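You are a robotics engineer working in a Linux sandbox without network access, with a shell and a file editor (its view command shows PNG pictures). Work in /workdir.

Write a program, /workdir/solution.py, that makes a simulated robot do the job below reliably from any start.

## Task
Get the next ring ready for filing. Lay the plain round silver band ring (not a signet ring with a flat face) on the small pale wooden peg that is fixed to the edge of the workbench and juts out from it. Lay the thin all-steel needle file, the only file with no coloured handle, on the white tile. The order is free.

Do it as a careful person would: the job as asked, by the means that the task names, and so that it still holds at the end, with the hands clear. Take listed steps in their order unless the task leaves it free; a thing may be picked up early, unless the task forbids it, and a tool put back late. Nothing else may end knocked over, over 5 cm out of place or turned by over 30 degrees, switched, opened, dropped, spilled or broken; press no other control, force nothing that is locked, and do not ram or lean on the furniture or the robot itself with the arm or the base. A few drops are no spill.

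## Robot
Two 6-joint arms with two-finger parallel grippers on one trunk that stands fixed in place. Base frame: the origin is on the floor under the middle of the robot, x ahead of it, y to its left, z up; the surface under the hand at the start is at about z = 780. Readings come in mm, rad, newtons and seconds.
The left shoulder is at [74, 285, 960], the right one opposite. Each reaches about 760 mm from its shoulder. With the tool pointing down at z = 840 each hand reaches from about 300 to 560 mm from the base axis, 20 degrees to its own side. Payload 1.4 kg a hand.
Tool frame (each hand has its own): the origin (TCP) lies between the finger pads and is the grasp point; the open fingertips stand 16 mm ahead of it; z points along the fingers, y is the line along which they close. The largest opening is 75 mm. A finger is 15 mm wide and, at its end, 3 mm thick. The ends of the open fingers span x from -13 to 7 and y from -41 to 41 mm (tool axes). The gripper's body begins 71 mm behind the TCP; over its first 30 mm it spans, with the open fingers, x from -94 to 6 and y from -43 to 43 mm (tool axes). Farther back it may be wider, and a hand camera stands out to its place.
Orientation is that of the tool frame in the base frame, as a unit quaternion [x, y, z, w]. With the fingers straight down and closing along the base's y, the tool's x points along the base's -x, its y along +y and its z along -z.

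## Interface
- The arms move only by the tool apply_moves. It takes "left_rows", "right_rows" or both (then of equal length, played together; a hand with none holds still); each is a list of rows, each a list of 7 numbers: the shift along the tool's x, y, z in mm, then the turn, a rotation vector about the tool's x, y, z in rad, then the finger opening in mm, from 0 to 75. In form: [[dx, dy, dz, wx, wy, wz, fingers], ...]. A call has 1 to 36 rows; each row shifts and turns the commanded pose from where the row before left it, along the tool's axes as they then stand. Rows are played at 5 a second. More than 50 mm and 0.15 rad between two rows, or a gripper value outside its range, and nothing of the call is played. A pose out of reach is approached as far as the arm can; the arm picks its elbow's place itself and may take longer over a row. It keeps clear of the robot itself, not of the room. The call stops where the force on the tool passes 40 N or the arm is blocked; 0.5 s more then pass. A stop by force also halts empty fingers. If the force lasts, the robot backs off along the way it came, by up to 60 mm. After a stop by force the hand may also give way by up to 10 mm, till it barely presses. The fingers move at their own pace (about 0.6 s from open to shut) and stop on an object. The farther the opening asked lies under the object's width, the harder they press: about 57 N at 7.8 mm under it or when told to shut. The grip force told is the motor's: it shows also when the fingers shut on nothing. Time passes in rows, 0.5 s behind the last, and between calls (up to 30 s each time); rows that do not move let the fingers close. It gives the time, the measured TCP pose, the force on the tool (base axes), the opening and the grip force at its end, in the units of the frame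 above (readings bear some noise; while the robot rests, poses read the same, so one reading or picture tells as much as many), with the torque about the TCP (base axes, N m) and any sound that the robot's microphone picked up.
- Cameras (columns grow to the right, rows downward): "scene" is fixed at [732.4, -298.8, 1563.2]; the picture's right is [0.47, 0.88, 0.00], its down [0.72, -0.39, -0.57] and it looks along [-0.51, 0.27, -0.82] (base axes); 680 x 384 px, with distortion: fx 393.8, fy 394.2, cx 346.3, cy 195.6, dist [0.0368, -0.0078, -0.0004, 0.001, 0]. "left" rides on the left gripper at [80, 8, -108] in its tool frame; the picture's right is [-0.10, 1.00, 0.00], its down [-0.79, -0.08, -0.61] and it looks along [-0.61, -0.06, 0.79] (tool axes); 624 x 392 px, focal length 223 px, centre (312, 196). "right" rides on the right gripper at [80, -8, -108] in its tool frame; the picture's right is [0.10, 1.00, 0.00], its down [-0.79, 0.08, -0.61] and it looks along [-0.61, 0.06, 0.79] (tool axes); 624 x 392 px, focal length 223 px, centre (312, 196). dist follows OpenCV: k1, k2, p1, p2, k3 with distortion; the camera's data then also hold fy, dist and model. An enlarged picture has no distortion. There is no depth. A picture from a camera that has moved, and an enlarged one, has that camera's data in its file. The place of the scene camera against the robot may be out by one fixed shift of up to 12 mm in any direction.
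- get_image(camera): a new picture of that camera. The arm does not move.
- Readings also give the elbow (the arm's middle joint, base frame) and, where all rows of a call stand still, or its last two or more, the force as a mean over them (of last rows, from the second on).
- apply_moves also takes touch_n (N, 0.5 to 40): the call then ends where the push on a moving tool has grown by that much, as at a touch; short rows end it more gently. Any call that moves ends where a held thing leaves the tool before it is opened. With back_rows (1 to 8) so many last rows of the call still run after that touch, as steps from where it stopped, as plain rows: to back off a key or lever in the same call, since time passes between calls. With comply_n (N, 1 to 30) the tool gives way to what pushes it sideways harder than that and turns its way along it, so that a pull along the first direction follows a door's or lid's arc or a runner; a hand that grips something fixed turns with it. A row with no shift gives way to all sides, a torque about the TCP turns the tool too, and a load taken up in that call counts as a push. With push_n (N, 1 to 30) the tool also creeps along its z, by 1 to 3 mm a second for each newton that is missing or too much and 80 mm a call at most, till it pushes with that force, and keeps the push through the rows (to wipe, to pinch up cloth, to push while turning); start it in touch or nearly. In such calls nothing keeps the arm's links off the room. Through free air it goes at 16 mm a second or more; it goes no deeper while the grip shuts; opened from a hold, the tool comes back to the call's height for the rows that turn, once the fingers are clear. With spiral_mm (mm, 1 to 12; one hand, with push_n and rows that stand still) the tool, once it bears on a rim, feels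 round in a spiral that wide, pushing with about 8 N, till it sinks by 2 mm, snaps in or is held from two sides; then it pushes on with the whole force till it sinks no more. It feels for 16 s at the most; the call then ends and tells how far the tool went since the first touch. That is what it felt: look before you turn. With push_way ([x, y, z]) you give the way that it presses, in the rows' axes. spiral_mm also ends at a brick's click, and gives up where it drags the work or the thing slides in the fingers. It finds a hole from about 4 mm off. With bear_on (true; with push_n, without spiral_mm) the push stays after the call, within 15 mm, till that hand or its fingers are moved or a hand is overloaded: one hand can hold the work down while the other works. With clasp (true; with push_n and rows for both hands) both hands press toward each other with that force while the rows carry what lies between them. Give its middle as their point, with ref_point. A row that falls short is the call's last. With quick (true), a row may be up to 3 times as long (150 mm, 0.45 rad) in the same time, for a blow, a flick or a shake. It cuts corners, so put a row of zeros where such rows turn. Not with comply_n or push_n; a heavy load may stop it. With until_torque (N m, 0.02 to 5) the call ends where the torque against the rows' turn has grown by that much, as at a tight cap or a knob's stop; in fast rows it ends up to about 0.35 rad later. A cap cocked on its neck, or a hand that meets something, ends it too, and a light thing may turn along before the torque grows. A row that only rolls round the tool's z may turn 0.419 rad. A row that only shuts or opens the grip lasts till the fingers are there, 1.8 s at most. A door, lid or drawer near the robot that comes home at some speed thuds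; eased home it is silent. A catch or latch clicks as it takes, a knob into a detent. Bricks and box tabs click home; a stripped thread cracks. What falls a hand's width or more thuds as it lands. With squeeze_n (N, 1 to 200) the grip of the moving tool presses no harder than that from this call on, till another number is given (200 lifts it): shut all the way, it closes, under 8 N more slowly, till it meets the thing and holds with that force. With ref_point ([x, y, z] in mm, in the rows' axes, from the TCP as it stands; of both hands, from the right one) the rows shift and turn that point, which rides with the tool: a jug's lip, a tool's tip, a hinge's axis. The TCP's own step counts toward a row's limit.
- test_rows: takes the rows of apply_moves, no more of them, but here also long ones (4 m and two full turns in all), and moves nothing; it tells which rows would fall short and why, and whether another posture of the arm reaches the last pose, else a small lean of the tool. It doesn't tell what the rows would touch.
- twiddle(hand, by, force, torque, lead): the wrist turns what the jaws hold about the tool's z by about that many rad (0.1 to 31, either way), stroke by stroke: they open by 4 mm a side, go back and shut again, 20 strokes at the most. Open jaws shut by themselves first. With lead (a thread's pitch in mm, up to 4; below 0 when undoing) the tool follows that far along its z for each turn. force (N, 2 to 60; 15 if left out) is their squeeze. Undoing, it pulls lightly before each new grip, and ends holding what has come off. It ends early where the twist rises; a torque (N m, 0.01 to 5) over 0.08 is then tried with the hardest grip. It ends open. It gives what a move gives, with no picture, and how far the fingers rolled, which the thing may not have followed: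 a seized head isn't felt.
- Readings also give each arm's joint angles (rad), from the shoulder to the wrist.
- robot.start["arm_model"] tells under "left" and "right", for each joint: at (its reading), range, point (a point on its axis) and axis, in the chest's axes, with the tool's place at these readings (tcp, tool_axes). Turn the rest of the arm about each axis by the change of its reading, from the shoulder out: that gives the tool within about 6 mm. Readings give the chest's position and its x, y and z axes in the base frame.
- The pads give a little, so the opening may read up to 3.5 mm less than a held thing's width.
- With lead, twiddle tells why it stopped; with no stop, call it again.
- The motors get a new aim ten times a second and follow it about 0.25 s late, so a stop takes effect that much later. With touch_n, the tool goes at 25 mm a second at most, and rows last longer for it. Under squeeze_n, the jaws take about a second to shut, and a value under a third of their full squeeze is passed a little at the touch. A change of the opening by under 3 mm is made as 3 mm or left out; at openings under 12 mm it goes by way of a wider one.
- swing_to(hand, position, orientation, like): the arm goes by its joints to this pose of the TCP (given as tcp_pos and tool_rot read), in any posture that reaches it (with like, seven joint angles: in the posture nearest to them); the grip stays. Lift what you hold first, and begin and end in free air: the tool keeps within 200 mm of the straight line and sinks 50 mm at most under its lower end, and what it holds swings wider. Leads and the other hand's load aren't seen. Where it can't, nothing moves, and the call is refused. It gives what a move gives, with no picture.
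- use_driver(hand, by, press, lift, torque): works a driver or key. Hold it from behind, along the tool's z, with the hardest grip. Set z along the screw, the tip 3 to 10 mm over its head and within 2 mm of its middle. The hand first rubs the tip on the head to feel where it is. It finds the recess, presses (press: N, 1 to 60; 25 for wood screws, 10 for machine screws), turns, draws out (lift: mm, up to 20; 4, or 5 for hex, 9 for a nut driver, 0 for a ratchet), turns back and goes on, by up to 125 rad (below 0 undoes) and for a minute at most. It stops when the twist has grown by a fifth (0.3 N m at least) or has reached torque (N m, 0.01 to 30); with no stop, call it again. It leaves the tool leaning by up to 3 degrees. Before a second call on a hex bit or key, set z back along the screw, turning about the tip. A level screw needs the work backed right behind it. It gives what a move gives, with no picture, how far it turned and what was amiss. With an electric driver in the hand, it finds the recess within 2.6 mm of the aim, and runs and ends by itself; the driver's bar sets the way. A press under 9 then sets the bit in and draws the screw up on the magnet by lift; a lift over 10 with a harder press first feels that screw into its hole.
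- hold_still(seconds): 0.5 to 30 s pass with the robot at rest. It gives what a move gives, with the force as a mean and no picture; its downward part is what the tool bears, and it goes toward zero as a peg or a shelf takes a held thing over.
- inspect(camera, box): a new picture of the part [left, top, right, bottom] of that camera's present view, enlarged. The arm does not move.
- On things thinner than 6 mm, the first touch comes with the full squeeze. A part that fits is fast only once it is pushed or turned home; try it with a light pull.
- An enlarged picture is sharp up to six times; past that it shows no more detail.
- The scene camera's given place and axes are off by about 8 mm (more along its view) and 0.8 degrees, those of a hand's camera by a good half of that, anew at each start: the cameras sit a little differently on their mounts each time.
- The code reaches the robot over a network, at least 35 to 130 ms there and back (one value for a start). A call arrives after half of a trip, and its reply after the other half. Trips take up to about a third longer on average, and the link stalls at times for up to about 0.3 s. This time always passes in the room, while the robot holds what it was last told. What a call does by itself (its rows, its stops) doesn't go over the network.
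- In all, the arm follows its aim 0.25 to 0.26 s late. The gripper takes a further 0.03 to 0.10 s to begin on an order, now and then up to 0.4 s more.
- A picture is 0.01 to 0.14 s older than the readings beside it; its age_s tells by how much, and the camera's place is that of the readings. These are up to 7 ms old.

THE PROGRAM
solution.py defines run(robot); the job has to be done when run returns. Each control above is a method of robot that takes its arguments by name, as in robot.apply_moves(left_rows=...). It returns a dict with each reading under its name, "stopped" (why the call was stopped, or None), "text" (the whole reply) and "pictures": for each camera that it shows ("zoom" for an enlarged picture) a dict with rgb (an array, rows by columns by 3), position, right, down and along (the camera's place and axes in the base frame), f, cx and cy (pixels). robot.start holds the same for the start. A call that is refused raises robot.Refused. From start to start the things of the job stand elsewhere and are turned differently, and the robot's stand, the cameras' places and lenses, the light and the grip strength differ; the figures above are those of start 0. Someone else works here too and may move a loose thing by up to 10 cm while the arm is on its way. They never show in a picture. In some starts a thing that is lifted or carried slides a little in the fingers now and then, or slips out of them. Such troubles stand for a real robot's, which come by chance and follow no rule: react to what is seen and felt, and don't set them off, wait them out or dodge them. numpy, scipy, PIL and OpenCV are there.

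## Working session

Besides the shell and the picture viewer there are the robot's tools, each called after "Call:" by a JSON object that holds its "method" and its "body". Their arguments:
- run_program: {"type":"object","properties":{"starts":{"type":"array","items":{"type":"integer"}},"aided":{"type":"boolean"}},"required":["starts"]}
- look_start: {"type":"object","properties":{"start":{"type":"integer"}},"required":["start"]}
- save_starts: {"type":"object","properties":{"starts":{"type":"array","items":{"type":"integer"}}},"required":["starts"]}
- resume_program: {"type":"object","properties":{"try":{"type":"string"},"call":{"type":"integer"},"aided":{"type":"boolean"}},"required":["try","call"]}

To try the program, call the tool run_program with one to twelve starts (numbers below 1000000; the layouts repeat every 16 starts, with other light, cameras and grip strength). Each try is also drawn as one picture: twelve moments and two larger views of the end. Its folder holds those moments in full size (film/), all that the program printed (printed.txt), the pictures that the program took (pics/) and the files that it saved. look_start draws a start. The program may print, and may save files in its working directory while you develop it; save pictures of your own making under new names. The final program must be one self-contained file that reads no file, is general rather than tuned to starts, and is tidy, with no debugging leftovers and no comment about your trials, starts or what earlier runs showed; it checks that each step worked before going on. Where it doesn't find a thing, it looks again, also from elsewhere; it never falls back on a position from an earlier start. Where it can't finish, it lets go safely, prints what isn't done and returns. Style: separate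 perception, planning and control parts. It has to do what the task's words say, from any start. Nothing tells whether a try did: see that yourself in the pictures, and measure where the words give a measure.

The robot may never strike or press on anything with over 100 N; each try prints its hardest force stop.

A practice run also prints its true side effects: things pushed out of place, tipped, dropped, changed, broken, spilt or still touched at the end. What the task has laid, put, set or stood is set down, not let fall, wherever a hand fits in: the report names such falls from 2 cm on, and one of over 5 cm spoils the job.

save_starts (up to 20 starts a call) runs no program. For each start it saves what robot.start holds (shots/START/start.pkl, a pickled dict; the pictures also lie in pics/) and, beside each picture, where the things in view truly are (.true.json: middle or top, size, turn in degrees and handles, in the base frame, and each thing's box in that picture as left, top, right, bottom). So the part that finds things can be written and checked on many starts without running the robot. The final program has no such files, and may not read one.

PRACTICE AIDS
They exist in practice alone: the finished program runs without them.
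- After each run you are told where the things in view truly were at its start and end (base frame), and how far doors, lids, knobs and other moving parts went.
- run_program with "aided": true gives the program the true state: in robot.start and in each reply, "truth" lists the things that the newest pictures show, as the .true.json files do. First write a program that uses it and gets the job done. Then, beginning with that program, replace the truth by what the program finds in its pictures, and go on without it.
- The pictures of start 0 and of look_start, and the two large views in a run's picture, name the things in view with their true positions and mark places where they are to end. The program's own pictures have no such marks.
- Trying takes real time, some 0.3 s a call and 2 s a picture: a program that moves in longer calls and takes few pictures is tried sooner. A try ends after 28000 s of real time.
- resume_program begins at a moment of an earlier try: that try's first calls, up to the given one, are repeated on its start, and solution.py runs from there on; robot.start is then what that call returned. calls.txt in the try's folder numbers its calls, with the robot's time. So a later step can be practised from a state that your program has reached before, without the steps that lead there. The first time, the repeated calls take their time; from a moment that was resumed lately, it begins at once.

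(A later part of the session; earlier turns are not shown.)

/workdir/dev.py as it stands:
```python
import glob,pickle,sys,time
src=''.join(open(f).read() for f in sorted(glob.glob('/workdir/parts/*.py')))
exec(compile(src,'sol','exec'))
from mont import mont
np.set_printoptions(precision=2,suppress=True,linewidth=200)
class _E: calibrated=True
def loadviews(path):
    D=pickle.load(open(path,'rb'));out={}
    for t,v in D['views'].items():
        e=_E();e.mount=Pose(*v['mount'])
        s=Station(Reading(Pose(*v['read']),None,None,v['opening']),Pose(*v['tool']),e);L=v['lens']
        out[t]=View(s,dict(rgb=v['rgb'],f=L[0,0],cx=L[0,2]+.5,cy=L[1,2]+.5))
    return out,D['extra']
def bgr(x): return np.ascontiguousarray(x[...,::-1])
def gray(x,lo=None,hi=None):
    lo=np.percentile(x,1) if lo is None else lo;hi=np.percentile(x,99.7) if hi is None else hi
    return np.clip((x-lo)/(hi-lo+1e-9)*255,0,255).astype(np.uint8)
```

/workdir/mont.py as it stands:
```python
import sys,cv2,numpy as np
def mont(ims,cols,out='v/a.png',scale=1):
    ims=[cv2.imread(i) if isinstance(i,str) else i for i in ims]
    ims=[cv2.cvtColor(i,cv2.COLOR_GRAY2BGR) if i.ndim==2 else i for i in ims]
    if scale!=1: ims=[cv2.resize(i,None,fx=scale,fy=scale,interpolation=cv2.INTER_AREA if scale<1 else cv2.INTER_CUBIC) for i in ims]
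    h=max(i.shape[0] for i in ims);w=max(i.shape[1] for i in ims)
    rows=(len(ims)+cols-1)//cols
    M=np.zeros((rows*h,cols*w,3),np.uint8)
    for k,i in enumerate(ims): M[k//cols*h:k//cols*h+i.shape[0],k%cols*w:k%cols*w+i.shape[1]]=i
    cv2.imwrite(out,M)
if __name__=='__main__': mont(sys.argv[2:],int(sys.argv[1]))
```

Call:
{"method": "run_program", "body": {"starts": [0]}}

```text
start 0: the program ran to its end; ended at 175 s after 141 calls; force stops 0; side effects: none; picture: runs/008_start0/film.png
truly, at the start (base frame, mm): plain band ring middle [238.0, -163.0, 785.0], turned -103.0 degrees; bench pin middle [198.0, -168.0, 786.0], turned -90.0 degrees; half-round needle file middle [245.0, -115.0, 782.0], turned 107.0 degrees; white tile top [575.0, -97.0, 786.0], turned -94.0 degrees; signet ring middle [254.0, 29.0, 792.0], turned -96.0 degrees; signet ring middle [283.0, -6.0, 791.0], turned -100.0 degrees; signet ring middle [299.0, -4.0, 790.0], turned 158.0 degrees; signet ring middle [267.0, 72.0, 790.0], turned -92.0 degrees; signet ring middle [268.0, -46.0, 788.0], turned 78.0 degrees; flat-nose pliers middle [350.0, -228.0, 784.0], turned 9.0 degrees; signet ring middle [281.0, -58.0, 789.0], turned -126.0 degrees; flat-nose pliers handle middle [350.0, -217.0, 783.0], turned to 0.0 degrees (shut 0.0, open 28.0); tweezers arm middle [296.0, -251.0, 784.0], turned to 0.0 degrees (shut 0.0, open 4.0); steel tweezers middle [304.0, -247.0, 784.0], turned -1.0 degrees; soldering brick middle [281.0, -364.0, 798.0], turned -90.0 degrees; paintbrush middle [357.0, -38.0, 784.0], turned -147.0 degrees
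truly, at the end (base frame, mm): plain band ring middle [196.0, -169.0, 797.0], turned -103.0 degrees; bench pin middle [198.0, -168.0, 786.0], turned -90.0 degrees; half-round needle file middle [582.0, -94.0, 788.0], turned -10.0 degrees; white tile top [575.0, -97.0, 786.0], turned -94.0 degrees; white tile offcut middle [581.0, -96.0, 783.0], turned -90.0 degrees; square needle file middle [489.0, -254.0, 783.0], turned -92.0 degrees; round needle file middle [467.0, -246.0, 783.0], turned -89.0 degrees; pink plastic bowl middle [505.0, -15.0, 800.0], turned -90.0 degrees; borax cake middle [505.0, -15.0, 794.0], turned -90.0 degrees; flat needle file middle [445.0, -238.0, 783.0], turned -86.0 degrees; rouge bar middle [370.0, 370.0, 791.0], turned -75.0 degrees; flat-nose pliers handle middle [350.0, -217.0, 783.0], turned to 0.0 degrees (shut 0.0, open 28.0); polishing mop middle [520.0, 283.0, 888.0], turned to -0.0 degrees (shut 0.0, open 360.0); polisher switch middle [456.0, 385.0, 809.0], turned to 13.0 degrees (shut 13.0, open -13.0); flat-nose pliers middle [350.0, -228.0, 784.0], turned 9.0 degrees; paintbrush middle [357.0, -38.0, 784.0], turned -147.0 degrees
truly, parts that move: flat-nose pliers handle turns from 0 (shut) to 28 (open) degrees: 0 at the start, 0 to 0 on the way, 0 at the end; tweezers arm turns from 0 (shut) to 4 (open) degrees: 0 at the start, 0 to 0 on the way, 0 at the end; round-nose pliers handle turns from 0 (shut) to 28 (open) degrees: 0 at the start, 0 to 0 on the way, 0 at the end; polishing mop turns from 0 (shut) to 360 (open) degrees: -0 at the start, -0 to -0 on the way, -0 at the end; polisher switch turns from 13 (shut) to -13 (open) degrees: 13 at the start, 13 to 13 on the way, 13 at the end; catch drawer slides from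 0 (shut) to 270 (open) mm: 0 at the start, 0 to 0 on the way, 0 at the end
```

```bash
cd /workdir; cat runs/008_start0/log.txt | cut -c1-260
```

```text
[34 c29 v11] ring guesses [(([ 237. , -161.5]), 9.0, 0.35), (([ 317., -144.]), 9.0, 0.13), (([ 204.5, -169. ]), 9.0, 0.09)]
[34 c29 v11] file guesses [(([ 243.6, -113.3]), (106.0), 0.38), (([ 472.7, -411.2]), (182.0), 0.19), (([ 668.3, -132.2]), (87.0), 0.14)]
[55 c39 v17] pin [ 196. -163.] 12.0 0.760 (([ 197.7, -166.9]), 11.5, 725.000, 0.237)
[55 c39 v17] tile [578.9 -92.3] 6192.5
[63 c49 v23] ring Ring(place=([ 236.8, -161.8]), top=(7.0), score=0.361)
[63 c51 v23] holds [(20, -25, 33, (0.4)), (20, -25, 42, (1.0))]
[66 c54 v25] sight ring Ring(place=([ 236.8, -161.8]), top=(7.0), score=0.383) [0. 0.]
[69 c55 v25] settled 13 [ 0.   0.5 -0. ]
[69 c57 v27] sight ring Ring(place=([ 236.5, -161.8]), top=(7.0), score=0.361) [-0.2  0. ]
[78 c62 v27] settled 0 [0.3 0.3 1.1]
[80 c63 v27] grip 20.6 [ 0.6 -0.2  1. ]
[80 c64 v27] carry [([ 239.6, -160.2,  816.2]), ([ 239.6, -160.2,  816.2]), ([ 223.4, -165.5,  816.2]), ([ 223.4, -165.5,  816.2])]
[85 c69 v29] sight ring Ring(place=([ 197.4, -168. ]), top=(28.436), score=0.195) [-0.2 -0.5]
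[94 c75 v29] touch -0.021 [1.2 0.6 0. ] [-2.9 -1.5  3.3]
[107 c88 v35] ring Ring(place=([ 195.4, -167.6]), top=(18.5), score=0.364)
[115 c98 v41] file File(place=([ 243.4, -112.5]), yaw=(106.0), score=0.374)
[115 c100 v41] holds [((106.0), 22, 20, (1.4)), (-10, 22, 24, (99.8))]
[121 c103 v43] sight file File(place=([ 243.6, -111.6]), yaw=(105.0), score=0.318) [0.2 0.9]
[129 c109 v45] sight file File(place=([ 243., -111.]), yaw=(105.0), score=0.324) [-0.4  1.5]
[137 c114 v45] touch 0.310 [-0.2 -0.2 -0.3] [ 0.4 -0.5  8. ]
[140 c115 v45] grip 1.8 [-0.8 -0.7 -0.5]
[140 c116 v45] carry [([ 248.2, -125.9,  842.7]), ([ 248.2, -125.9,  842.7]), ([564.4, -89.7, 842.7]), ([564.4, -89.7, 842.7])]
[148 c120 v47] over tile 1.8
[161 c128 v47] touch 1.074 [-1.  -0.2 -1.1] [7.4 3.9 4.1]
[174 c141 v53] file File(place=([591.8, -94.9]), yaw=(-10.0), score=0.270)
[174 c141 v53] cpu 41.195
```

View /workdir/runs/008_start0/film.png

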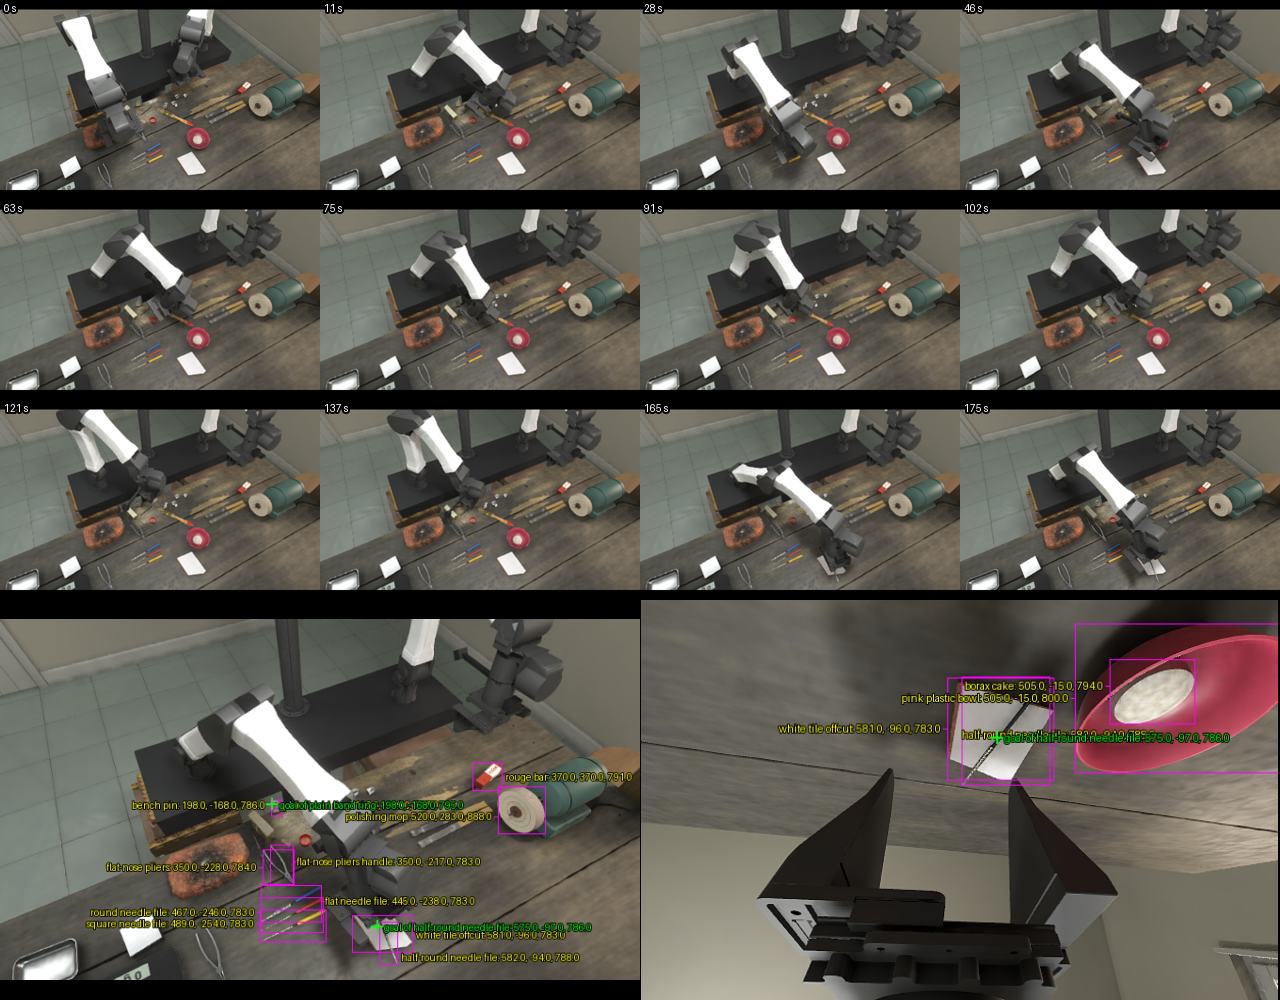

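```bash
cd /workdir; cp solution.py exp/first_ok.py; cat > t13.py <<'E'
from dev import *
V,X=loadviews('runs/008_start0/views.pkl')
rel=cv2.applyColorMap(gray(X['relief'],0,50),cv2.COLORMAP_TURBO)
mont([bgr(V[k].rgb) for k in (24,26,28,32,42,44,45,46,50)],3,scale=0.75)
cv2.imwrite('v/b.png',rel)
E
python3 t13.py
```

```text
(no output)
```

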